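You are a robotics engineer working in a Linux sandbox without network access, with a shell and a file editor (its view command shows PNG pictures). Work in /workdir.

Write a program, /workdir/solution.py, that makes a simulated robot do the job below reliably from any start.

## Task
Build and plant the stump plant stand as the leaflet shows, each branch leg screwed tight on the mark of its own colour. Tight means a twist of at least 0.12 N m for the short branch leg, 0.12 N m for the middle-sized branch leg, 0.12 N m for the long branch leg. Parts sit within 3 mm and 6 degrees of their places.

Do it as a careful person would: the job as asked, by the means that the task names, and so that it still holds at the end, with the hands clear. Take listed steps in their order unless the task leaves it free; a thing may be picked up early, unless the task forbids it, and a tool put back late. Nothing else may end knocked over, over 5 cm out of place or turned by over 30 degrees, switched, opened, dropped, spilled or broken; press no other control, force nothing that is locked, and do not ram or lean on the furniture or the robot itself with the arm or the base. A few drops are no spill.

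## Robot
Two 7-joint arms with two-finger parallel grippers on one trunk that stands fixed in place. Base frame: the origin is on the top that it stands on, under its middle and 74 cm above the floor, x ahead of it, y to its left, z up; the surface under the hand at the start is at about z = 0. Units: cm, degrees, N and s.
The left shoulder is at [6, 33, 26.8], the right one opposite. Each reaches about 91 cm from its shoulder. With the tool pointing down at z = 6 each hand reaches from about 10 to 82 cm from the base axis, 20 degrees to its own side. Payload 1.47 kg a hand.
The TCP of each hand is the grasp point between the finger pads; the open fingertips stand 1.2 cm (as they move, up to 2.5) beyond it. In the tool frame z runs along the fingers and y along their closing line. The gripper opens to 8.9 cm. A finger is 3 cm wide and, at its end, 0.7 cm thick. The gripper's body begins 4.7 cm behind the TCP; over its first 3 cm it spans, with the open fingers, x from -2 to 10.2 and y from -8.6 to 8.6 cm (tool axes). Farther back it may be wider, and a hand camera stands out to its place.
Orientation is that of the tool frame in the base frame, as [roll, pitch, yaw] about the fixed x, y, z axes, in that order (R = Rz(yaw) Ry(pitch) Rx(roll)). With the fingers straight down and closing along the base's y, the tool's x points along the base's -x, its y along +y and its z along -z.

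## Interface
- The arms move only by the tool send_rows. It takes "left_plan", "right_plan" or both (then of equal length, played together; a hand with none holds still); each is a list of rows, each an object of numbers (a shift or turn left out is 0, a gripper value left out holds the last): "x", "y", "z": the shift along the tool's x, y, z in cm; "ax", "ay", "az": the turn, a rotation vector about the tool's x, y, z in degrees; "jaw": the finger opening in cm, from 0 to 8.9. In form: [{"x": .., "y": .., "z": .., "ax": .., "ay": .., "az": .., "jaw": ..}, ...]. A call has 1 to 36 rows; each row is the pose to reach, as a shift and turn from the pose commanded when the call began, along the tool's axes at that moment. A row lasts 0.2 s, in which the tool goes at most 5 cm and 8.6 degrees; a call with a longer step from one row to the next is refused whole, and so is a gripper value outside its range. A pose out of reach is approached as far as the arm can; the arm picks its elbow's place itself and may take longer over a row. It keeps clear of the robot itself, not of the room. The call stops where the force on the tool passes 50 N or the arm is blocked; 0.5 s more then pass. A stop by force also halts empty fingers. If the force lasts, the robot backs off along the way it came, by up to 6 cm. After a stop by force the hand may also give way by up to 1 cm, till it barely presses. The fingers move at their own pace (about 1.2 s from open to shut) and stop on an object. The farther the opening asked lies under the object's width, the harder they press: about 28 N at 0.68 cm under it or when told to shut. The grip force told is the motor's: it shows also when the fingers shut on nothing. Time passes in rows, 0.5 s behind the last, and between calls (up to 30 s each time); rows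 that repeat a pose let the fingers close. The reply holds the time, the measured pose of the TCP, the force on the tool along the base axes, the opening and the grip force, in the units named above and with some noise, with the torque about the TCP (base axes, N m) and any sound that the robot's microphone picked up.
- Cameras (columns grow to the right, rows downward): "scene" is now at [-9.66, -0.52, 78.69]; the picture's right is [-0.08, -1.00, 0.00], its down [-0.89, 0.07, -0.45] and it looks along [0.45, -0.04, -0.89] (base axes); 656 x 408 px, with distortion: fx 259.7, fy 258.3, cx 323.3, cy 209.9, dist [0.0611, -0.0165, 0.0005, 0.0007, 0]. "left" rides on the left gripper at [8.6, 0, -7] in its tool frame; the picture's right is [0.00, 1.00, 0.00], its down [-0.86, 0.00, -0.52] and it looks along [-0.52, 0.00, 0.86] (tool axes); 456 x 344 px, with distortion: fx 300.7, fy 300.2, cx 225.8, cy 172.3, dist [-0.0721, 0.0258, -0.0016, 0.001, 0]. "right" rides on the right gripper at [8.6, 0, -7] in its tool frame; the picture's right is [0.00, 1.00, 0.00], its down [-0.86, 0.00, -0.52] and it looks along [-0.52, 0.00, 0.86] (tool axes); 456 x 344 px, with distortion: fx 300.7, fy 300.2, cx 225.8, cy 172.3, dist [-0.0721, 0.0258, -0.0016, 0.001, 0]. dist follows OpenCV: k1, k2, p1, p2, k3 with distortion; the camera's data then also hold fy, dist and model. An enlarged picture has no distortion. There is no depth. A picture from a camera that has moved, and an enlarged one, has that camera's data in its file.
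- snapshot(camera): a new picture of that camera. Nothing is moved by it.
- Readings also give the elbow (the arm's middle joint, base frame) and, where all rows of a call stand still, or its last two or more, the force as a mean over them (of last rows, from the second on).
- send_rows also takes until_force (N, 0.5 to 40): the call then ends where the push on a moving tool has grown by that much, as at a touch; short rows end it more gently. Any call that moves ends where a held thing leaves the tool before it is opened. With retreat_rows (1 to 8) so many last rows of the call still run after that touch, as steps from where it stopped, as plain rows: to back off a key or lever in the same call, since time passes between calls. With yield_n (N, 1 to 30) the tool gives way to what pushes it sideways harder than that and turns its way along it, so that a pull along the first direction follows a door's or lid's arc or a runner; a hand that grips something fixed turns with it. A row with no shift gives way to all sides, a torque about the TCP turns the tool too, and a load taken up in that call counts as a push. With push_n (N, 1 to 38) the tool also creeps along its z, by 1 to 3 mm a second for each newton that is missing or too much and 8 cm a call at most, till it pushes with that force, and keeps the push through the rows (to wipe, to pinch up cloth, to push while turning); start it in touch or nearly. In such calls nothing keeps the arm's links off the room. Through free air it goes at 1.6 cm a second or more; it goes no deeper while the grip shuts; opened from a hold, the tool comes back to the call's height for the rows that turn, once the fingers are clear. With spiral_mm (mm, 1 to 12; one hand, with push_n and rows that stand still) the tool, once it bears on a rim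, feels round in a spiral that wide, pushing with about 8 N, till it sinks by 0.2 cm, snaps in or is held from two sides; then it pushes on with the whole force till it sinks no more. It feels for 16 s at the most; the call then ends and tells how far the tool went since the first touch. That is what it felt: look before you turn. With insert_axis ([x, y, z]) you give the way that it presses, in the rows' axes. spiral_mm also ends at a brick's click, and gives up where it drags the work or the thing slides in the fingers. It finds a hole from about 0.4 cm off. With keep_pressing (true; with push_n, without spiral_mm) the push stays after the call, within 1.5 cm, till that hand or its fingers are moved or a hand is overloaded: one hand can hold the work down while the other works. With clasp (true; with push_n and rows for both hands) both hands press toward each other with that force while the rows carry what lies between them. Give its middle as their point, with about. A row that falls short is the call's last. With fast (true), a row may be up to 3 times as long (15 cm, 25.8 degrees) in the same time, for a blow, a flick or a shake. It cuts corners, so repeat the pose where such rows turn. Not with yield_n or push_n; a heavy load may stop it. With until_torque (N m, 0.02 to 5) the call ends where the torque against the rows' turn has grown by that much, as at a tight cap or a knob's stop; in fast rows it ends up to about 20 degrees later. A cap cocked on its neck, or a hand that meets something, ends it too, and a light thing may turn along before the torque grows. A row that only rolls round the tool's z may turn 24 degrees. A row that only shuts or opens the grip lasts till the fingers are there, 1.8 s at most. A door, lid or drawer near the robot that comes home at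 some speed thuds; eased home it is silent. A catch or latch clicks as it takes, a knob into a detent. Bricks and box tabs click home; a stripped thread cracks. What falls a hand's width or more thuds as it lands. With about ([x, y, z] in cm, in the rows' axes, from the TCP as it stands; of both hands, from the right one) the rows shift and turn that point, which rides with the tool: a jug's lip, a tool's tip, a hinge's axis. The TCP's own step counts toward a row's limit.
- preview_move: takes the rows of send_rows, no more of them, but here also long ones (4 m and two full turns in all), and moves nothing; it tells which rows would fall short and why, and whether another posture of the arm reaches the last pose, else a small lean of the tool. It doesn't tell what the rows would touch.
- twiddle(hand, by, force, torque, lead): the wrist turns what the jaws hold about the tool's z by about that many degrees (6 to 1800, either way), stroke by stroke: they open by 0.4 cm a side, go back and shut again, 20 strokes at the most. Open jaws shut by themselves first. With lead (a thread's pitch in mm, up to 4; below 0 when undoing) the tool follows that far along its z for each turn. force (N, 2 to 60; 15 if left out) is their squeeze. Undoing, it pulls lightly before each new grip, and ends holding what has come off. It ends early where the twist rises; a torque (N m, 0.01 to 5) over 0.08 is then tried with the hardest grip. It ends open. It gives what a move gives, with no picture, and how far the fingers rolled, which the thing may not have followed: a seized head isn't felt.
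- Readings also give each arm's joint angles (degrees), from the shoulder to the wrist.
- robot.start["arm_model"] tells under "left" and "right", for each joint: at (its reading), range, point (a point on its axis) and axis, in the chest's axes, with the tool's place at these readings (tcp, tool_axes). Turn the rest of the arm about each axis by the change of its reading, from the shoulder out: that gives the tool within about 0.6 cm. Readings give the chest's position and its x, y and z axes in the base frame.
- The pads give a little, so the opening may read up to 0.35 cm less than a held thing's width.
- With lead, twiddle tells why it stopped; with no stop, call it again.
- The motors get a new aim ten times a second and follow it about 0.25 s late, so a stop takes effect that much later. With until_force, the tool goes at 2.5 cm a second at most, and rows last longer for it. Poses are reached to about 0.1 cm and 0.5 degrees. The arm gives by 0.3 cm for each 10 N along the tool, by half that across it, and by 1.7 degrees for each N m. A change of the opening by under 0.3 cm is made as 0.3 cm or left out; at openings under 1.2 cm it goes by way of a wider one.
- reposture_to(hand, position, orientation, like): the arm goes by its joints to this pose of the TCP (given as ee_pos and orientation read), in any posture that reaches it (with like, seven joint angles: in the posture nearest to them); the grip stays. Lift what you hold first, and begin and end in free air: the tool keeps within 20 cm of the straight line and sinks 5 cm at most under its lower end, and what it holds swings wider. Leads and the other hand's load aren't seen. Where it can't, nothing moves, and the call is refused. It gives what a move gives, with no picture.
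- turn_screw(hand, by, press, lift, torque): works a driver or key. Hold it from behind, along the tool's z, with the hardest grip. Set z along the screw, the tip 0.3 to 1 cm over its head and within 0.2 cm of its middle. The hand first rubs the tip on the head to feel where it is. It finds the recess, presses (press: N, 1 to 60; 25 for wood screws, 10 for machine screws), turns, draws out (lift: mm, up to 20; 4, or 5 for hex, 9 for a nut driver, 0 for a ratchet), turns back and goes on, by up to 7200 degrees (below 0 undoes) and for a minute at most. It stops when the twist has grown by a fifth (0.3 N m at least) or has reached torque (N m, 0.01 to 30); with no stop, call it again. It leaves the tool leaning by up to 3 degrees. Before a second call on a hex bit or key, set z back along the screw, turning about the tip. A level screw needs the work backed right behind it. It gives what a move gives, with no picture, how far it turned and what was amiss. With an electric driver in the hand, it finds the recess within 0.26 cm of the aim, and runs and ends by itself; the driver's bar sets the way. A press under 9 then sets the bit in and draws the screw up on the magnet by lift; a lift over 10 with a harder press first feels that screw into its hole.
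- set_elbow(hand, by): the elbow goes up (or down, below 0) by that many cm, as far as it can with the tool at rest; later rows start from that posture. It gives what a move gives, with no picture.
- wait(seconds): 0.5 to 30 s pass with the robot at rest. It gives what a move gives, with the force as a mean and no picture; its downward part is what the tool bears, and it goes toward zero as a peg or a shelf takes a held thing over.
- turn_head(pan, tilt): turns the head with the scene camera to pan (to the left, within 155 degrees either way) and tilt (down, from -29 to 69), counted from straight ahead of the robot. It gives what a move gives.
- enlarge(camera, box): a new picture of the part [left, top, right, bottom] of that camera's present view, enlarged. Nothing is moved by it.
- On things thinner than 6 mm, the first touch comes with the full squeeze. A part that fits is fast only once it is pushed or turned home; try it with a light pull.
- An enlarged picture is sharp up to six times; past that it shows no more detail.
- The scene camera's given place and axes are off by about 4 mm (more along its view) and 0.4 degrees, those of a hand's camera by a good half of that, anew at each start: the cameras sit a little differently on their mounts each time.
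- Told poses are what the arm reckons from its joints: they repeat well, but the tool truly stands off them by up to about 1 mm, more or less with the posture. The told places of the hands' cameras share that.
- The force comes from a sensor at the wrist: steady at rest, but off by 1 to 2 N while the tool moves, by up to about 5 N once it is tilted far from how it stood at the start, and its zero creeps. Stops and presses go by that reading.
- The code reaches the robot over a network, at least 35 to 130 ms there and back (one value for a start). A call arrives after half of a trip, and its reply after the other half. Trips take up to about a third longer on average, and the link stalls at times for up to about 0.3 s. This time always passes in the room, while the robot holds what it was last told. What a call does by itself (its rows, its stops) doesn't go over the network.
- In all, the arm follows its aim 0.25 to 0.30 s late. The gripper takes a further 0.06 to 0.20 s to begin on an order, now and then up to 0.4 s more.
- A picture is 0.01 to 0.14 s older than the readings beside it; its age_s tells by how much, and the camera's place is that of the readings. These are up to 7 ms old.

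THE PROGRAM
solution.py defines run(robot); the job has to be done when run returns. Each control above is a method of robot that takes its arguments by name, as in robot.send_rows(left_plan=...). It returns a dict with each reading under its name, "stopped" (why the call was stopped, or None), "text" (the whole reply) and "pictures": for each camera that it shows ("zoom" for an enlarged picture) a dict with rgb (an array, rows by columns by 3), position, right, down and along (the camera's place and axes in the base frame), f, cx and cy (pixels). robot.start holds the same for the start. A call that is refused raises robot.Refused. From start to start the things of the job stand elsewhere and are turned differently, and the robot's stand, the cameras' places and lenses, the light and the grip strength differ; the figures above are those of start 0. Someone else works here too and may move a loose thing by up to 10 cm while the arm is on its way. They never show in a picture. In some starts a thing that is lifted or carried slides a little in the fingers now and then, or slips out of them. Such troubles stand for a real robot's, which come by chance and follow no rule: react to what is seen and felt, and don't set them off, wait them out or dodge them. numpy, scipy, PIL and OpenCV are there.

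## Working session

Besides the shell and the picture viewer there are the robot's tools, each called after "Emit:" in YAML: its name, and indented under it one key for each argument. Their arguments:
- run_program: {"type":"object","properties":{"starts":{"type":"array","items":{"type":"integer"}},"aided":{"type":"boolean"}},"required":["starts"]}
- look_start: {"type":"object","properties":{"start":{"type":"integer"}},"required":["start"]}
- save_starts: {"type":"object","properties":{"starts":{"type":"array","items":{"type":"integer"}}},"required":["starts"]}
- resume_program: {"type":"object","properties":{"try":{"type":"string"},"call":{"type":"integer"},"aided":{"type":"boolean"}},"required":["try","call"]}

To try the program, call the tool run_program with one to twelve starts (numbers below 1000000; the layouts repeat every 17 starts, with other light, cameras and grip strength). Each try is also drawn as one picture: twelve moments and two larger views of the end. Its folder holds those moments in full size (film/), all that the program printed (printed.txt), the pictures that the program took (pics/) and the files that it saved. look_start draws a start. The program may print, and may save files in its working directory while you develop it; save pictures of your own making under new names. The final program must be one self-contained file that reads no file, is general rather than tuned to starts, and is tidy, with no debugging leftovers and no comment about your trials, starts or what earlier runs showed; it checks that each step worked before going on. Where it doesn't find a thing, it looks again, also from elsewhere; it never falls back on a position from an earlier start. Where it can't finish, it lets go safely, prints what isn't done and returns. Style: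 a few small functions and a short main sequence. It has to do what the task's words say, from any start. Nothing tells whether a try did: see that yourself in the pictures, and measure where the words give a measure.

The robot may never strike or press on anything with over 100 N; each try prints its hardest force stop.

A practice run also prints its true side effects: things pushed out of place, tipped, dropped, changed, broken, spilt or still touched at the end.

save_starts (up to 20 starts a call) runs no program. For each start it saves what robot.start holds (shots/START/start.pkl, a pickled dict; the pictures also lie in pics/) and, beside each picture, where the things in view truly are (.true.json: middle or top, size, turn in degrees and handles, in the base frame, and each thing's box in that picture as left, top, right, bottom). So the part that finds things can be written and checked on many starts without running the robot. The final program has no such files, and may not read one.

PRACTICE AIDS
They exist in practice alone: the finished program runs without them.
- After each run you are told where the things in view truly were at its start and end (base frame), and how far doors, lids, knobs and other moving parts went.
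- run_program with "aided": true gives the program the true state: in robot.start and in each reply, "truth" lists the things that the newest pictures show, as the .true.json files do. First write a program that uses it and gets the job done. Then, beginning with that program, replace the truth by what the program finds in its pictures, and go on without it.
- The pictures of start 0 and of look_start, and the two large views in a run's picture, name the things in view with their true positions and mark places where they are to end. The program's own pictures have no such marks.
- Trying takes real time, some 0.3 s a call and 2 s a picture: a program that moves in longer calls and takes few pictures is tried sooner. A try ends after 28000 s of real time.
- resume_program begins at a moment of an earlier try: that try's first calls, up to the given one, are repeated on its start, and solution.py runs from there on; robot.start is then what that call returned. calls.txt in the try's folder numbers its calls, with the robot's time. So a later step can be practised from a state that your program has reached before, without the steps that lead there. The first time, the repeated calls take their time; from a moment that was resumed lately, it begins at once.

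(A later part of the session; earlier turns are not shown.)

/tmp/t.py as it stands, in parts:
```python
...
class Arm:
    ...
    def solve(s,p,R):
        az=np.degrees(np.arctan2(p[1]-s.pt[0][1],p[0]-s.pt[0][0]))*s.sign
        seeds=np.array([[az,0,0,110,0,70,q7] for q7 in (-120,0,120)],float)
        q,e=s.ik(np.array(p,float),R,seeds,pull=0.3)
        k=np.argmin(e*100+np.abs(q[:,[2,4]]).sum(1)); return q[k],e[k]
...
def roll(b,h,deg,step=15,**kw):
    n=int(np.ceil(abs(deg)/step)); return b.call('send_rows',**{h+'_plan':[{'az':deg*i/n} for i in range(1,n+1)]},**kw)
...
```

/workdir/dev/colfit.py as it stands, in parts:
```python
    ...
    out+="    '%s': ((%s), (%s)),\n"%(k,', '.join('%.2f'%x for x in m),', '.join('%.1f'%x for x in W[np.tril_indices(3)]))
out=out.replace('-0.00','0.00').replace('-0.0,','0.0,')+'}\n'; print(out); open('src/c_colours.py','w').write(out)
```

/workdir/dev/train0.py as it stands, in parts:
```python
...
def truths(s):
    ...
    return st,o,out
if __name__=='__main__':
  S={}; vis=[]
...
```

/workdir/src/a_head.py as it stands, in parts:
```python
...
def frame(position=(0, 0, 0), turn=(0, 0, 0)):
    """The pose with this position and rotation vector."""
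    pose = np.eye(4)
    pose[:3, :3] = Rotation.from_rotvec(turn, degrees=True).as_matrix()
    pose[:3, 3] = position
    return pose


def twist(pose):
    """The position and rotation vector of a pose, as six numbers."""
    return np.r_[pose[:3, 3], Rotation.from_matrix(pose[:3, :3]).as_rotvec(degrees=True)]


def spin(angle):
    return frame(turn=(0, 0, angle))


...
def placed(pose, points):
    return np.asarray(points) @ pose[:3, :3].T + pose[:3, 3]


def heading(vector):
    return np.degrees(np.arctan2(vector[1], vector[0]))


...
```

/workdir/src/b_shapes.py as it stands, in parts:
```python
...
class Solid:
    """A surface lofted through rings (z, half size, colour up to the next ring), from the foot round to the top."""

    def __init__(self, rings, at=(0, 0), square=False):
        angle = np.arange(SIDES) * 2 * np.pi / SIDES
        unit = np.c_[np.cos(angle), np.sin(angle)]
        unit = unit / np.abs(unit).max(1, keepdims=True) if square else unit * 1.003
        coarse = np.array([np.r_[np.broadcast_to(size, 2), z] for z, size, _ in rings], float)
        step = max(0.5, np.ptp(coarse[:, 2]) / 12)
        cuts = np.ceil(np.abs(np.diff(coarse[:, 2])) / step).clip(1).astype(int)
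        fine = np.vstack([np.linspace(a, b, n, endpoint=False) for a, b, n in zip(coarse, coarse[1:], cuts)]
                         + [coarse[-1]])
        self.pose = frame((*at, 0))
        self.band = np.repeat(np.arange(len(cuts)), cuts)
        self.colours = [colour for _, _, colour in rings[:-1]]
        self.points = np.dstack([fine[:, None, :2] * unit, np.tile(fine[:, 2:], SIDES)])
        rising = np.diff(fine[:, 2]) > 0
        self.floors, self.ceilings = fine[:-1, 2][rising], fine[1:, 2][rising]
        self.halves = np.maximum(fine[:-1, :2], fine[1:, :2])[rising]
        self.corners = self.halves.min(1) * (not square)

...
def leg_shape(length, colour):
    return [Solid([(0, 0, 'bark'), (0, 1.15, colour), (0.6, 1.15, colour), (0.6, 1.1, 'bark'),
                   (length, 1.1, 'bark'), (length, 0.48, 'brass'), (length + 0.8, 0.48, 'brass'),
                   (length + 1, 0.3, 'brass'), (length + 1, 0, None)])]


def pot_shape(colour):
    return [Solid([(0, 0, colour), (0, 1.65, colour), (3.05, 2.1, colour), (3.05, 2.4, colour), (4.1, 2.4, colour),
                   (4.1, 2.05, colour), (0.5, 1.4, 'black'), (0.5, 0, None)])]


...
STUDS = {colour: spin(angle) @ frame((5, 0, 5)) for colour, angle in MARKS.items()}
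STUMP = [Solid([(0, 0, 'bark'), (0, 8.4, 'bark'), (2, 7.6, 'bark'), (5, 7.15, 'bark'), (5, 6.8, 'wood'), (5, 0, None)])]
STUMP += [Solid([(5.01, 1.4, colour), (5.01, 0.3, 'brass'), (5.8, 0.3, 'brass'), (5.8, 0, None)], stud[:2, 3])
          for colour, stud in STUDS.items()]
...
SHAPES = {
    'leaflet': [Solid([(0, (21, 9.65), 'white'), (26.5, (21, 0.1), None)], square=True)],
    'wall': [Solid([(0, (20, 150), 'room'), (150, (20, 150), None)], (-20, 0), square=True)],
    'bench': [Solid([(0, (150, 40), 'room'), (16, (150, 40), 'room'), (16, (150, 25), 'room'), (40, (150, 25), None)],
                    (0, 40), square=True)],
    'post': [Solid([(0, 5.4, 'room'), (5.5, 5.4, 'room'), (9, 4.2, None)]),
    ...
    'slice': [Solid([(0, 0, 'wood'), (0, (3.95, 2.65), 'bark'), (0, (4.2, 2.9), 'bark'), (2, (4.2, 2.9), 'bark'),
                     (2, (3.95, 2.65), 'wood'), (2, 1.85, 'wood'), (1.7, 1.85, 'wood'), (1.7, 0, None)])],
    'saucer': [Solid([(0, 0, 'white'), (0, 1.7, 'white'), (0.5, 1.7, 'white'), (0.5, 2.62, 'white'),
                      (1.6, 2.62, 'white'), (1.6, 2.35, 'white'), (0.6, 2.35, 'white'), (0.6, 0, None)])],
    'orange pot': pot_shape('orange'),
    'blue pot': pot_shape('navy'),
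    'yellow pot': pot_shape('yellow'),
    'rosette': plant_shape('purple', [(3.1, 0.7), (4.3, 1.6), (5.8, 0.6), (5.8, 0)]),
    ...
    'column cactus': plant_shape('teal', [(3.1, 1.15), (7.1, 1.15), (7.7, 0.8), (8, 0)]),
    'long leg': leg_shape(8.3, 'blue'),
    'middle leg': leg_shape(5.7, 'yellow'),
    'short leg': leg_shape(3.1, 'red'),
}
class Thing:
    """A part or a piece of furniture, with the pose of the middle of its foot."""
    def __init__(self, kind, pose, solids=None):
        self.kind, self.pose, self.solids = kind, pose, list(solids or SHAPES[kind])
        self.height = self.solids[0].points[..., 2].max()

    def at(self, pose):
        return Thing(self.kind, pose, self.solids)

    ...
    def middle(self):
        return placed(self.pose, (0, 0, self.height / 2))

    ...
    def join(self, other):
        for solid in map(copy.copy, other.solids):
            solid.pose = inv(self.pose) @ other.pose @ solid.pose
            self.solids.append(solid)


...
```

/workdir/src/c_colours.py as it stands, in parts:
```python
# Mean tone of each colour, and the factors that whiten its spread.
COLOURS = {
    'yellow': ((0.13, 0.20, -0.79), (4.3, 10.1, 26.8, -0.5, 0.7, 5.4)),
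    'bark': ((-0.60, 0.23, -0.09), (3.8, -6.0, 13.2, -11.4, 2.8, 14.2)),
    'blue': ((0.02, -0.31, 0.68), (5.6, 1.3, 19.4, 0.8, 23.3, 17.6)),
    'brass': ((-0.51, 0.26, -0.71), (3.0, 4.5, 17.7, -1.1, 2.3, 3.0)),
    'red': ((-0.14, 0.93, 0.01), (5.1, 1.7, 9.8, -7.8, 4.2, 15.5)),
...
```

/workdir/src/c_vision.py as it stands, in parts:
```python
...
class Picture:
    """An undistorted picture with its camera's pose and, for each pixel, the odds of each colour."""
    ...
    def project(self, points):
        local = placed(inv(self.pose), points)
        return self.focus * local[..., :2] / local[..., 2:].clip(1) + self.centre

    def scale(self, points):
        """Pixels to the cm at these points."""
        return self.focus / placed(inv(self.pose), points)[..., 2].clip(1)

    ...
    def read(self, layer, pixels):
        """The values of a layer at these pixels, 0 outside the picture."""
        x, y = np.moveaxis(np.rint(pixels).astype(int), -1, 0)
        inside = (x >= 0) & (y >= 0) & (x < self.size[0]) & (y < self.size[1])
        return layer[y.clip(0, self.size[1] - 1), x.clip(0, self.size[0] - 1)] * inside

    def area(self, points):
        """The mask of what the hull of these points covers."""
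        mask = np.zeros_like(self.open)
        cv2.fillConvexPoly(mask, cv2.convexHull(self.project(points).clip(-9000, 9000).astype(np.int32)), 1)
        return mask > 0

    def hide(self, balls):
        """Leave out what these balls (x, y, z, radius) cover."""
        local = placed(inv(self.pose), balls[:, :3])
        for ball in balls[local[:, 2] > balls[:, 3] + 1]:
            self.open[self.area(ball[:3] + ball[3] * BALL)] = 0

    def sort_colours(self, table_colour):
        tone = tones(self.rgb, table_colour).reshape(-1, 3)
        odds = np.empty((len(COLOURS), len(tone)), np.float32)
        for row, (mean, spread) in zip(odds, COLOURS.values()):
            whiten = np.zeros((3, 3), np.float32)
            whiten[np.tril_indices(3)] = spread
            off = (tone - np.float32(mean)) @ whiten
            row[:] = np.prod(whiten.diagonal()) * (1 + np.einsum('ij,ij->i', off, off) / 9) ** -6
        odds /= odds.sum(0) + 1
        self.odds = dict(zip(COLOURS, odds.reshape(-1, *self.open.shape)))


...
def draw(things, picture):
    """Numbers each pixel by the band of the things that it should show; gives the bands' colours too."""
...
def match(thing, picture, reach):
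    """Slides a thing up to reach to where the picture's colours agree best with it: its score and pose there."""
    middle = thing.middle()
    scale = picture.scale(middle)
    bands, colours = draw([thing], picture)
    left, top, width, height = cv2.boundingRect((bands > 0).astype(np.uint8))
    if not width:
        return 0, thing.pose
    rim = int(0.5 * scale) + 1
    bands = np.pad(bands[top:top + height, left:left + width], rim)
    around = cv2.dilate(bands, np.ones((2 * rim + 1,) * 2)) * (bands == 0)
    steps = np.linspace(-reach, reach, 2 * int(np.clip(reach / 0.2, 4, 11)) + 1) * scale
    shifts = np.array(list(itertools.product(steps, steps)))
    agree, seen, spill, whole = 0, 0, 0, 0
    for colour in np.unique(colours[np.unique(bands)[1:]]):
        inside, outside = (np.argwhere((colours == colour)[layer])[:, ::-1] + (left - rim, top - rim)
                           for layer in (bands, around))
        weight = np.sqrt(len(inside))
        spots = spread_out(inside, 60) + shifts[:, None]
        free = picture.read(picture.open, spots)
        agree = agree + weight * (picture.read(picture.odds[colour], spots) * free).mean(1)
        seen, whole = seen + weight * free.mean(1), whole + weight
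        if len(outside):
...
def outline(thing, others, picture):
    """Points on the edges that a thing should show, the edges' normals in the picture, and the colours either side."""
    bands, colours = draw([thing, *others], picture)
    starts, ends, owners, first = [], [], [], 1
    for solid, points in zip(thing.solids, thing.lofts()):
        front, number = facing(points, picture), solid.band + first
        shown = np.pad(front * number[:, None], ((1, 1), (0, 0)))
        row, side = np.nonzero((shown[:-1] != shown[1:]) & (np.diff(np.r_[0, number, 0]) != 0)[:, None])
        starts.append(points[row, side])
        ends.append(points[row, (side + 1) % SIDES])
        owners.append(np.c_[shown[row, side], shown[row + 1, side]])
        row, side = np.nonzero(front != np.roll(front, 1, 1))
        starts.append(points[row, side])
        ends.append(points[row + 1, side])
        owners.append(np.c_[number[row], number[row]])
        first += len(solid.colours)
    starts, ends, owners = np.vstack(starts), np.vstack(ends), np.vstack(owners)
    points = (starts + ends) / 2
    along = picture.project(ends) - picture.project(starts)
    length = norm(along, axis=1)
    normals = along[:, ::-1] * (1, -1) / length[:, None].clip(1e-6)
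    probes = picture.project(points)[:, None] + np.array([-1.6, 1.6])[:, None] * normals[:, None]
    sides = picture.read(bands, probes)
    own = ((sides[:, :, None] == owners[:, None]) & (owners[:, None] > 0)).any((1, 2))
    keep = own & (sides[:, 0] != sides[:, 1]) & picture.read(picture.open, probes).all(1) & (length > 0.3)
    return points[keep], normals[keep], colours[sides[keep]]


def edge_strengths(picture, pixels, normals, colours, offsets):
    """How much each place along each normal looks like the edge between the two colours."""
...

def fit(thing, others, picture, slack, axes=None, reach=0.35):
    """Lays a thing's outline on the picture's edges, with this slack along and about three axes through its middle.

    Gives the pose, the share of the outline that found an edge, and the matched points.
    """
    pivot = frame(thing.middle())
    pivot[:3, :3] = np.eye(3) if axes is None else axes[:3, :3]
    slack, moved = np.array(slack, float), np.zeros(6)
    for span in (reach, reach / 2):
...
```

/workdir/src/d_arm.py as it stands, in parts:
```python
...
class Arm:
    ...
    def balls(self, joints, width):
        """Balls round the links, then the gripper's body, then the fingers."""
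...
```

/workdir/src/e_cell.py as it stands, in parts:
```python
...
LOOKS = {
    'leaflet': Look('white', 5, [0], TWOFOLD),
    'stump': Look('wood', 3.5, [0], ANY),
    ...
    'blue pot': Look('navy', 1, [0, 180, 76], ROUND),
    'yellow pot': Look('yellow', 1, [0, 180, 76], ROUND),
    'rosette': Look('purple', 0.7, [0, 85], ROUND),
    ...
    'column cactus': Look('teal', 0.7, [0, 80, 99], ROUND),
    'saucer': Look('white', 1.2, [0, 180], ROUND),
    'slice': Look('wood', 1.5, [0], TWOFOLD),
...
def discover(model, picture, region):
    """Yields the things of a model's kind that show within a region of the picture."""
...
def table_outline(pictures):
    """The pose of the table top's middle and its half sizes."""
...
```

View /tmp/m.png

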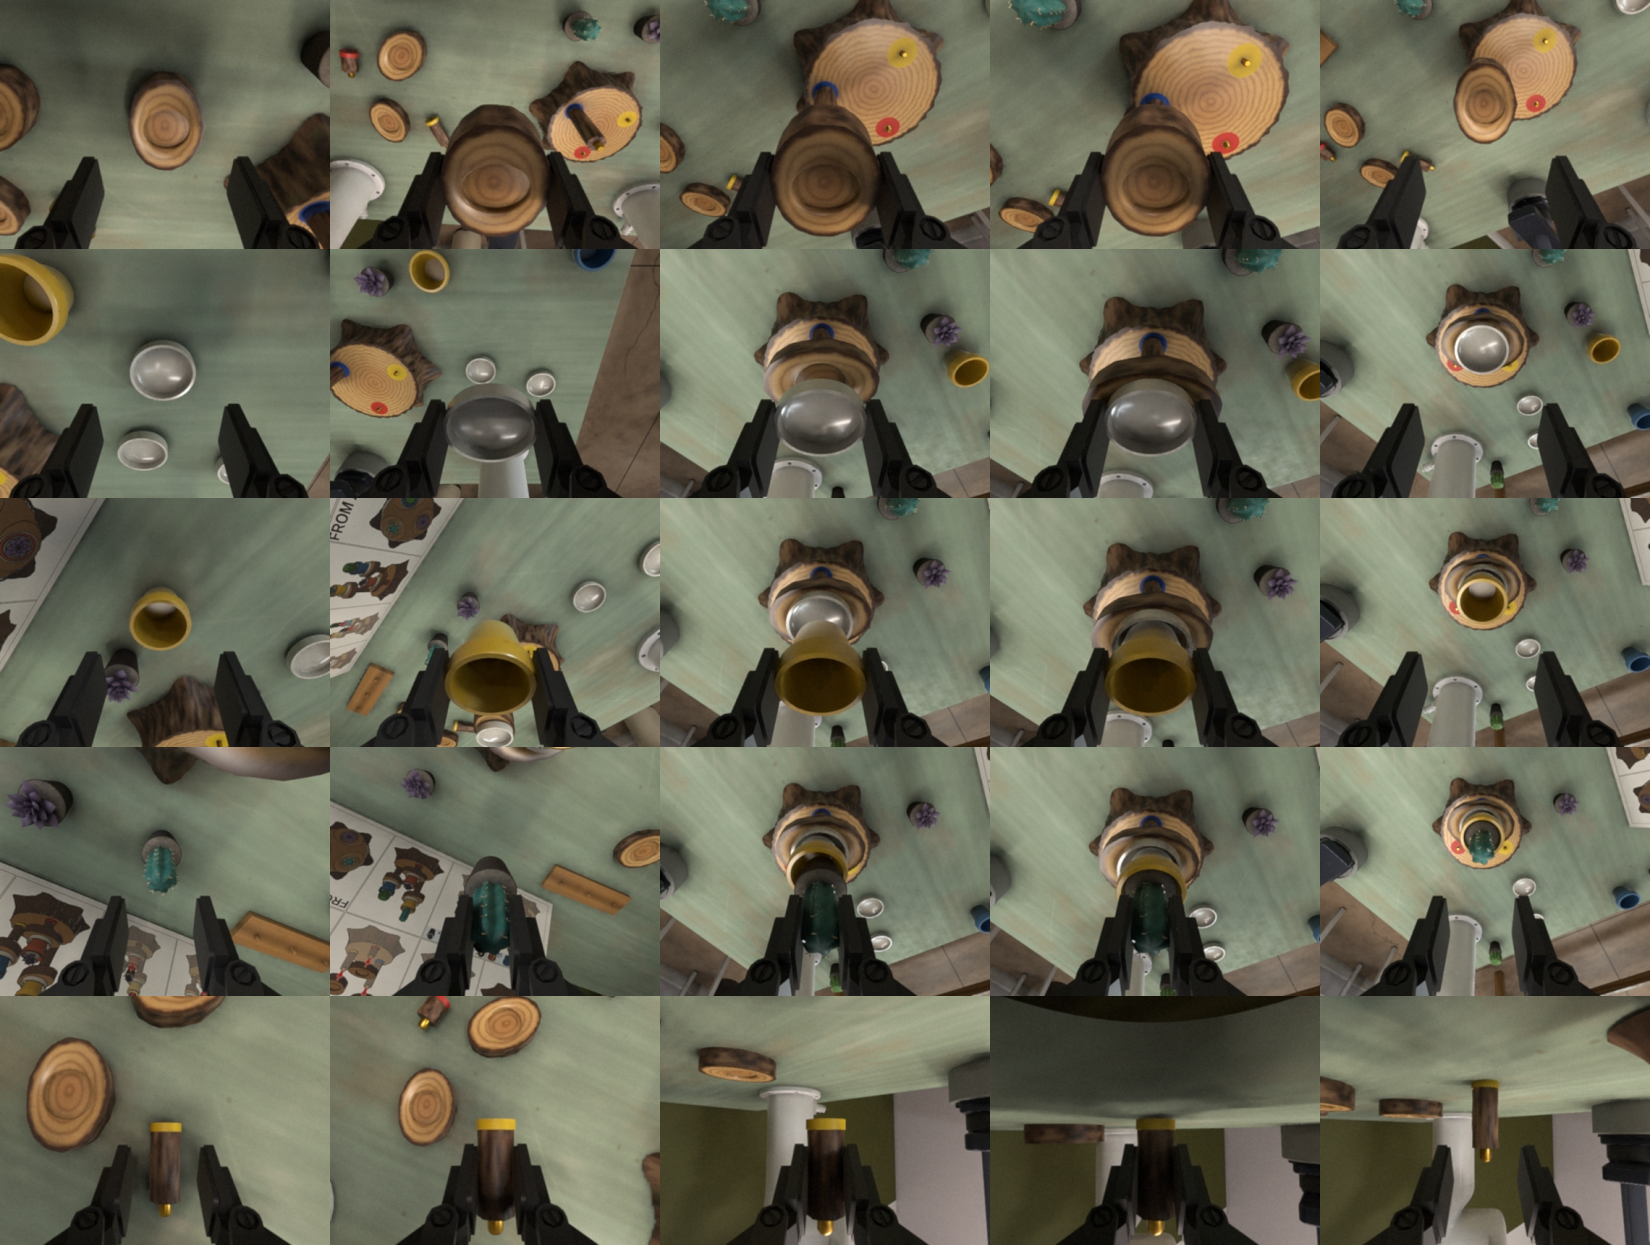

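```bash
cd /workdir
python3 - <<'E'
import re
s=open('/workdir/src/b_shapes.py').read()
s=s.replace("""    def __init__(self, rings, at=(0, 0), square=False):""","""    def __init__(self, rings, at=(0, 0), square=False, roll=0):""")
s=s.replace("self.pose = frame((*at, 0))","self.pose = frame((*at, 0), (roll, 0, 0))")
s=s.replace("""(length + 0.8, 0.48, 'brass'),
                   (length + 1, 0.3, 'brass'), (length + 1, 0, None)])]""","""(length + 0.85, 0.48, 'brass'),
                   (length + 1.05, 0.3, 'brass'), (length + 1.05, 0, None)])]""")
s=s.replace("(4.1, 2.05, colour), (0.5, 1.4, 'black'), (0.5, 0, None)","(4.1, 2.05, colour), (0.55, 1.4, 'floor'), (0.55, 0, None)")
s=s.replace("""    'leaflet': [Solid([(0, (21, 9.65), 'white'), (26.5, (21, 0.1), None)], square=True)],
""","""    'leaflet': [Solid([(0, (21, 0.1), colour), (28.2, (21, 0.1), None)], (0, 9.65 * side), True, 20 * side)
                for side, colour in ((-1, 'paper'), (1, 'room'))],
""")
s=s.replace("(1.7, 1.85, 'wood'), (1.7, 0, None)","(1.6, 1.85, 'wood'), (1.6, 0, None)")
s=s.replace("""[Solid([(0, 0, 'white'), (0, 1.7, 'white'), (0.5, 1.7, 'white'), (0.5, 2.62, 'white'),
                      (1.6, 2.62, 'white'), (1.6, 2.35, 'white'), (0.6, 2.35, 'white'), (0.6, 0, None)])]""","""[Solid([(0, 0, 'steel'), (0, 1.7, 'steel'), (0.5, 1.7, 'steel'), (0.5, 2.62, 'steel'),
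                      (1.6, 2.62, 'steel'), (1.6, 2.35, 'steel'), (0.55, 2.35, 'steel'), (0.55, 0, None)])]""")
s=s.replace("pot_shape('yellow')","pot_shape('ochre')").replace("leg_shape(8.3","leg_shape(8.25").replace("leg_shape(5.7","leg_shape(5.65").replace("leg_shape(3.1","leg_shape(3.05")
open('/workdir/src/b_shapes.py','w').write(s)
E
sed -n '/^def run/,$p' runs/016_start9/solution.py; python3 - <<'E'
import pickle,cv2,numpy as np
ims=[]
for s in (1,10,13,6):
    st,o=pickle.load(open(f'/workdir/data/survey{s}.pkl','rb'))
    ims.append(o['tile11'][0]['rgb']); print(o['tile11'][0]['rgb'].shape,o['tile11'][0]['f'],o['wide'][0]['f'])
cv2.imwrite('/tmp/m.png',np.vstack([np.hstack(ims[:2]),np.hstack(ims[2:])])[...,::-1])
E
```

```text
def run(robot):
    import sys; sys.stdout=open('log.txt','w',buffering=1)
    b=B(robot); out={}
    truth={}
    def keep(name,p):
        out[name]=(p,{k:v for k,v in b.r.items() if k not in('pictures','text','arm_model')})
    for h in ('left','right'):
        p,R=b.pose(h); b.move(h,[p[0],p[1],40],R)
    for h in ('left','right'):
        q=np.array(b.r[h+'_joint angles']); q[[1,2,3,4,5]]=-12,0,100,0,92; q[0]=np.clip(q[0],-60,40) if h=='right' else np.clip(q[0]+b.r[h+'_joint angles'][2],0,50)
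        if h=='right': q[0]=np.clip(b.r[h+'_joint angles'][0]+b.r[h+'_joint angles'][2],-60,30)
        qgo(b,h,q); q[[1,3,5]]=-12,20,0; qgo(b,h,q,2)
    b.call('turn_head',pan=-10,tilt=62); keep('wide',b.snap('scene'))
    for i,x in enumerate((40,230,420)):
        for j,y in enumerate((0,115,230)):
            keep(f'tile{i}{j}',b.zoom('scene',[x,y,x+220,y+138]))
    for pan in (45,-60):
        b.call('turn_head',pan=pan,tilt=62); keep(f'pan{pan}',b.snap('scene'))
    pickle.dump((robot.start,out),open('survey.pkl','wb'))
(412, 656, 3) 981.7 329.8
(412, 656, 3) 738.4 247.4
(412, 656, 3) 923.1 309.8
(412, 656, 3) 860.0 288.5
```

View /tmp/m.png

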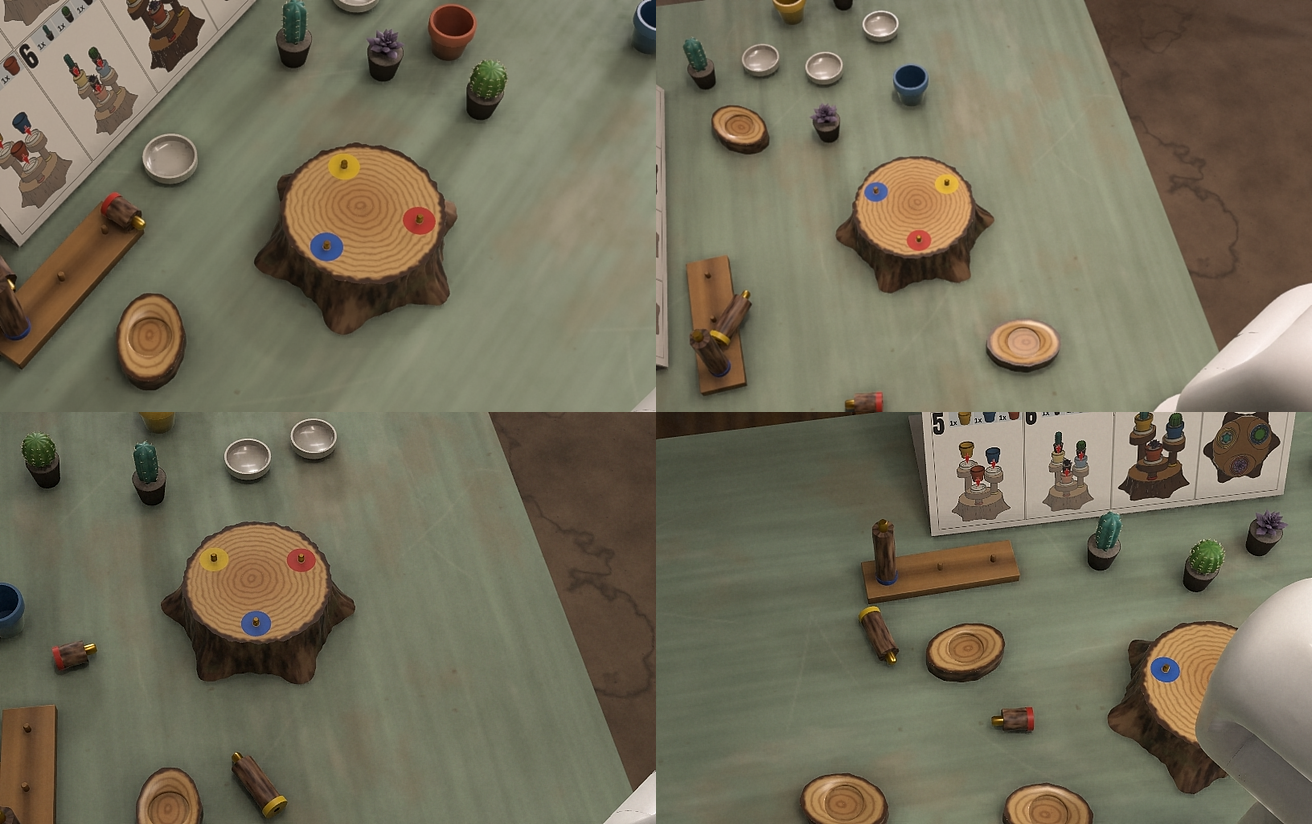

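```bash
cd /workdir && python3 - <<'E'
s=open('src/c_vision.py').read()
s=s[:s.index('def fit(')]+'''Fit = namedtuple('Fit', 'pose share mount')


def fit(thing, others, pictures, slack, axes=np.eye(4), reach=0.35):
    """Lays a thing's outline on the edges in the pictures.

    The slack holds how far it may be off along and about three axes through its middle and, with six more numbers,
    how far the camera may be off on its mount. The share is that of the outline which found an edge.
    """
    pivot = frame(thing.middle(), twist(axes)[3:])
    slack, moved = np.pad(np.array(slack, float), (0, 12 - len(slack))), np.zeros(12)

    def seeming(by, camera):
        return camera @ inv(camera @ frame(by[6:9], by[9:])) @ pivot @ frame(by[:3], by[3:6]) @ inv(pivot)

    for span in np.array([1, 0.5]) * reach * max(picture.scale(thing.middle()) for picture in pictures):
        span, parts = np.clip(span, 3, 40), []
        offsets = np.arange(-np.ceil(span) - 2, np.ceil(span) + 2.1, 0.5)
        for picture in pictures:
            points, normals, colours = outline(thing.at(seeming(moved, picture.pose) @ thing.pose), others, picture)
            if len(points) > 11:
                pixels = picture.project(points)
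                slopes = [((picture.project(placed(seeming(by, picture.pose), points)) - pixels) * normals).sum(1) * 100
                          for by in np.diag(slack) / 100]
                trust = np.where((colours == 'bark').any(1), 0.6, 1) * min(1, 100 / len(points))
                parts.append((np.transpose(slopes), trust, edge_strengths(picture, pixels, normals, colours, offsets)))
        if not parts:
            return Fit(thing.pose, 0, np.eye(4))
        step, share = snap(*map(np.concatenate, zip(*parts)), offsets, moved / slack.clip(1e-9))
        moved = moved + step * slack
    return Fit(pivot @ frame(moved[:3], moved[3:6]) @ inv(pivot) @ thing.pose, share, frame(moved[6:9], moved[9:]))


def snap(slopes, trust, strength, offsets, spent):
    """The step that draws outline points to the strongest edges near them, first widely and then closely."""
    peaks = strength.clip(0, 1) * (strength >= np.maximum(np.roll(strength, 1, 1), np.roll(strength, -1, 1)))
    step = np.zeros_like(spent)
    for blur in np.geomspace(offsets[-1] - 2, 0.8, 8):
        votes = peaks * np.exp(-0.5 * ((offsets - (slopes @ step)[:, None]) / blur) ** 2)
        near = strength ** 2 * (np.abs(offsets - offsets[votes.argmax(1), None]) < 1.1) + 1e-9
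        weighted = slopes.T * trust * votes.max(1).clip(0, 0.5)
        step = np.linalg.solve(weighted @ slopes + np.eye(len(step)), weighted @ (near @ offsets / near.sum(1)) - spent)
    return step, np.mean(votes.max(1) > 0.08)
'''
s=s.replace("for colour in np.unique(colours[np.unique(bands)[1:]]):","for colour in sorted(set(colours[np.unique(bands)[1:]]) & set(picture.odds)):")
s=s.replace("""    if not width:
        return 0, thing.pose
""","""    if not set(colours[np.unique(bands)[1:]]) & set(picture.odds):
        return 0, thing.pose
""")
s=s.replace("""        odds = np.empty((len(COLOURS), len(tone)), np.float32)
        for row, (mean, spread) in zip(odds, COLOURS.values()):
""","""        odds = dict.fromkeys([colour for colour, _, _ in COLOURS], 0)
        for colour, mean, spread in COLOURS:
""")
s=s.replace("""            row[:] = np.prod(whiten.diagonal()) * (1 + np.einsum('ij,ij->i', off, off) / 9) ** -6
        odds /= odds.sum(0) + 1
        self.odds = dict(zip(COLOURS, odds.reshape(-1, *self.open.shape)))
""","""            odds[colour] += np.prod(whiten.diagonal()) * (1 + np.einsum('ij,ij->i', off, off) / 9) ** -6
        total = sum(odds.values()) + 1
        self.odds = {colour: (odds[colour] / total).reshape(self.open.shape) for colour in odds}
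""")
s=s.replace("keep = own & (sides[:, 0] != sides[:, 1]) & picture.read(picture.open, probes).all(1) & (length > 0.3)",
"keep = own & (sides[:, 0] != sides[:, 1]) & picture.read(picture.open, probes).all(1) & (length > 0.3)\n    keep &= (colours[sides] != 'rough').all(1)")
open('src/c_vision.py','w').write(s)
s=open('src/b_shapes.py').read()
s=s.replace("""STUMP = [Solid([(0, 0, 'bark'), (0, 8.4, 'bark'), (2, 7.6, 'bark'), (5, 7.15, 'bark'), (5, 6.8, 'wood'), (5, 0, None)])]
""","""STUMP = [Solid([(0, 8.2, 'rough'), (2, 7.6, 'bark'), (5, 7.15, 'bark'), (5, 6.8, 'wood'), (5, 0, None)])]
STUMP += [Solid([(0, 2, 'rough'), (1.2, 1.9, 'rough'), (3, 0, None)], placed(spin(angle), (8, 0, 0))[:2])
          for angle in range(0, 360, 60)]
""")
open('src/b_shapes.py','w').write(s)
s=open('src/c_colours.py').read()
import re
s=s.replace('COLOURS = {','COLOURS = [').replace('\n}','\n]')
s=re.sub(r"'(\w+)': \(",r"('\1', ",s)
w=[l for l in s.split('\n') if "'white'" in l][0]; y=[l for l in s.split('\n') if "'brass'" in l][0]
s=s.replace(w,w.replace('white','steel')+'\n'+w.replace('white','paper')+'\n'+y.replace('brass','ochre'))
open('src/c_colours.py','w').write(s)
E
cat > dev/lib.py <<'E'
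import pickle,sys,time,glob,os
for _n in sorted(glob.glob('/workdir/src/*.py')): exec(compile(open(_n).read(),_n,'exec'))
np.set_printoptions(suppress=True,linewidth=160)
_s=open('/workdir/dev/train0.py').read(); exec(_s[_s.index('NAMES='):_s.index('if __name__')])
def mosaic(ims,n,path='/tmp/m.png',w=None):
    h0,w0=ims[0].shape[:2]; w=w or w0; ims=[cv2.resize(i,(w,int(h0*w/w0)),interpolation=cv2.INTER_AREA if w<w0 else cv2.INTER_CUBIC) for i in ims]
    while len(ims)%n: ims.append(ims[0]*0)
    cv2.imwrite(path,np.vstack([np.hstack(ims[i:i+n]) for i in range(0,len(ims),n)])[...,::-1])
def overlay(P,things,rgb=None):
    im=(P.rgb if rgb is None else rgb).astype(np.uint8).copy(); im[P.open==0]//=2
    if things:
        b,c=draw(things,P); e=cv2.morphologyEx(b,cv2.MORPH_GRADIENT,np.ones((2,2)))>0; im[e]=(im[e]+np.array([255,0,255]))//2
    return im
def prep(st,p,r,ref=None,mount=np.eye(4)):
    P=Picture(p,mount)
    for side in('left','right'): P.hide(Arm(st,side).balls(np.array([r[side+'_joint angles']]),8.9)[0]+(0,0,0,1))
    P.hide(POLE_BALLS)
    for so in SHAPES['post']: P.open[P.area(Thing('post',np.eye(4),[so]).points())]=0
    if ref is None:
        g=np.mgrid[10:46:1,-25:26:1].reshape(2,-1).T; px=P.project(np.c_[g,0*g[:,0]]); ok=P.read(P.open,px)>0; px=px[ok].astype(int); ref=np.median(P.rgb[px[:,1],px[:,0]],0)
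    P.sort_colours(ref); return P,ref
E
cat > dev/t_mount.py <<'E'
exec(open('dev/lib.py').read())
out={}; vis=[]
for s in range(17):
    t0=time.time(); st,o,things=truths(s); W,ref=prep(st,*o['wide'])
    ths=[t for t in things if t.kind!='leaflet']
    allt=Thing('x',np.eye(4),SHAPES['saucer']); allt.solids=[]
    for t in ths: allt.join(t)
    allt.middle=lambda: np.array([30,0,0.])
    Ps=[prep(st,*o[k],ref)[0] for k in o if 'tile' in k]
    f=fit(allt,[],Ps,[0]*6+[.4,.4,.6,.4,.4,.4],reach=1.2); M=f.mount
    Ps=[prep(st,*o[k],ref,M)[0] for k in o if 'tile' in k]
    f=fit(allt,[],Ps,[0]*6+[.4,.4,.6,.4,.4,.4],reach=.4); M=M@f.mount; out[s]=M
    print(s,twist(M).round(2),round(f.share,2),round(time.time()-t0,1))
    if s in(1,10,13,6): vis.append(overlay(prep(st,*o['tile11'],ref,M)[0],ths))
pickle.dump(out,open('data/mounts.pkl','wb')); mosaic(vis,2)
E
python3 dev/t_mount.py
```

```text
0 [ 0.08 -0.25 -0.32  0.09 -0.18 -0.21] 0.89 2.9
1 [ 0.08 -0.09  0.31  0.3   0.45 -0.16] 0.92 2.5
2 [-0.07 -0.07 -0.23 -0.37  0.16 -0.06] 0.9 2.5
3 [ 0.4  -0.05 -0.09 -0.18  0.2  -0.09] 0.89 2.5
4 [-0.17 -0.45  0.15 -0.19  0.13  0.49] 0.86 2.5
5 [ 0.19  0.27 -0.38  0.1   0.25 -0.4 ] 0.95 2.5
6 [ 0.48 -0.54  0.3   0.05  0.34 -0.18] 0.93 2.4
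7 [ 0.55 -0.57  0.55 -0.2   0.42 -0.3 ] 0.93 2.3
8 [ 0.15  0.63  0.22 -0.34 -0.14 -0.12] 0.93 2.3
9 [-0.07 -0.16  0.47 -0.14  0.    0.23] 0.92 2.5
10 [ 0.57  0.07 -0.41 -0.17 -0.3   0.27] 0.87 2.5
11 [-0.08 -0.25  0.04 -0.22 -0.1  -0.12] 0.92 2.2
12 [ 0.59 -0.31 -0.53 -0.    0.08  0.33] 0.94 2.4
13 [-0.12  0.22 -1.19  0.19  0.06 -0.17] 0.94 2.4
14 [ 0.1  -0.37  0.93 -0.36  0.25 -0.2 ] 0.93 2.3
15 [-0.26  0.58 -0.41 -0.25 -0.09  0.23] 0.93 2.3
16 [-0.16  0.26 -0.56  0.06 -0.01 -0.12] 0.91 2.3
```

View /tmp/m.png

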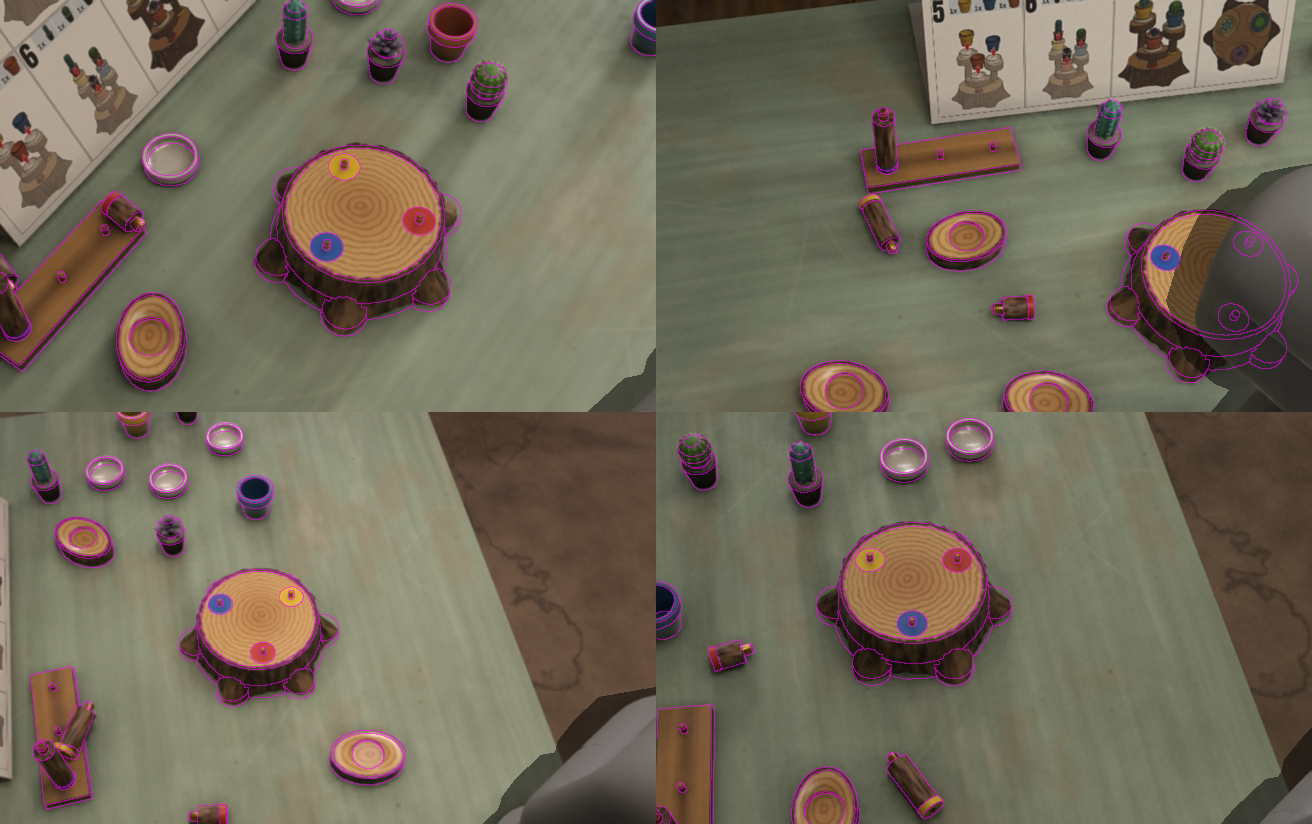

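```bash
cd /workdir && sed -i "s/Look('white', 5, \[0\], TWOFOLD)/Look('paper', 5, [0], ANY)/; s/Look('white', 1.2/Look('steel', 1.2/; s/'yellow pot': Look('yellow'/'yellow pot': Look('ochre'/" src/e_cell.py && cat > dev/t_leaf.py <<'E'
exec(open('dev/lib.py').read())
mounts=pickle.load(open('data/mounts.pkl','rb')); vis=[]; out={}
for s in range(17):
    t0=time.time(); st,o,things=truths(s); W,ref=prep(st,*o['wide'],None,mounts[s])
    T,half=table_outline([prep(st,*o[k],ref,mounts[s])[0] for k in('pan45','pan-60')])
    corners=placed(T,[(x*half[0],y*half[1],z) for x in(-1,1) for y in(-1,1) for z in(0,6)])
    W.odds['paper']=cv2.morphologyEx(W.odds['paper']+W.odds['steel'],cv2.MORPH_CLOSE,np.ones((5,5)))
    c=list(discover(Thing('leaflet',np.eye(4)),W,W.area(corners))); sc,leaf=max(c,key=lambda x:x[0])
    Ps=[prep(st,*o[k],ref,mounts[s])[0] for k in o if 'tile' in k]
    leaf.pose=fit(leaf,[],[W],(3,3,0,0,0,8),reach=4).pose
    f=fit(leaf,[],Ps,(1,1,0,0,0,3),reach=1); leaf.pose=f.pose
    tl=[t for t in things if t.kind=='leaflet']; stump=[t for t in things if t.kind=='stump'][0]
    print(f"{s} table {half.round()} {heading(T[:,0]):.0f} n{len(c)} {sc:.2f} {f.share:.2f} {twist(f.pose)[[0,1,5]].round(1)} {twist(tl[0].pose)[[0,1,5]].round(1) if tl else ''} table in leaf {twist(inv(f.pose)@T)[[0,1,5]].round()} stump {twist(inv(f.pose)@stump.pose)[:2].round()}")
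    im=overlay(W,[leaf]); cv2.polylines(im,[W.project(corners[[0,2,6,4]]).astype(np.int32)],True,(255,255,0)); vis.append(im); out[s]=(f.pose,T,half)
mosaic(vis,4,w=400); pickle.dump(out,open('data/leaf.pkl','wb'))
E
python3 dev/t_leaf.py
```

```text
0 table [42. 63.] 45 n4 0.97 0.33 [ 62.1 -12.4  99.8] [ 52.5   6.3 -43. ] table in leaf [ 17.  38. -54.] stump [ 0. 32.]
1 table [41. 63.] 47 n5 0.95 0.30 [ 71.7 -14.7  89.8]  table in leaf [ 11.  43. -43.] stump [-3. 36.]
2 table [42. 63.] 45 n5 0.95 0.30 [ 53.1  -2.2 114.9] [ 53.1   0.1 -44. ] table in leaf [  6.  32. -70.] stump [-12.  33.]
3 table [42. 63.] 47 n3 0.94 0.52 [ 61.9   3.8 118. ]  table in leaf [ 10.  32. -71.] stump [-12.  34.]
4 table [62. 40.] 2 n4 0.93 0.24 [ 59.4  22.1 137. ]  table in leaf [   7.   40. -135.] stump [-5. 28.]
5 table [62. 43.] 90 n3 0.95 0.30 [53.8 12.6 82.4] [ 61.6  -6.8 -90. ] table in leaf [-7. 20.  7.] stump [-28.  23.]
6 table [43. 60.] 0 n3 0.98 0.35 [ 50.7 -24.8  65.3]  table in leaf [  2.  20. -65.] stump [-21.  18.]
7 table [43. 63.] 45 n4 0.94 0.36 [ 54.3  -4.6 112.4]  table in leaf [ 14.  29. -67.] stump [-5. 31.]
8 table [44. 63.] 89 n4 0.94 0.35 [ 32.3 -10.8  40.9]  table in leaf [ 25. -10.  48.] stump [14.  7.]
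9 table [43. 63.] 45 n4 0.97 0.40 [ 61.5  -7.  111.9]  table in leaf [ 16.  29. -67.] stump [-3. 29.]
10 table [38. 63.] 88 n2 0.91 0.45 [ 25.2  47.5 120.1]  table in leaf [-45.  24. -32.] stump [-54.  15.]
11 table [42. 60.] 0 n3 0.96 0.48 [ 58.3 -33.8  89.6] [ 58.  -19.5 -90. ] table in leaf [ 33.  30. -90.] stump [15. 36.]
12 table [62. 40.] 0 n3 0.92 0.41 [ 25.6  47.3 110.3]  table in leaf [ -47.   16. -110.] stump [-46.  -2.]
13 table [41. 63.] 88 n4 0.94 0.40 [22.1 39.7 92.4]  table in leaf [-40.  -3.  -5.] stump [-48. -18.]
14 table [42. 63.] 46 n4 0.92 0.45 [49.9 22.3 69.4]  table in leaf [-31.  11. -24.] stump [-48.   1.]
15 table [43. 61.] 0 n4 0.96 0.38 [ 65.1 -58.   65.5]  table in leaf [ 27.  47. -65.] stump [ 6. 45.]
16 table [42. 62.] 45 n4 0.95 0.30 [44.9 15.4 68.8] [ 52.6  -0.3 -46. ] table in leaf [-32.  13. -24.] stump [-48.  -1.]
```

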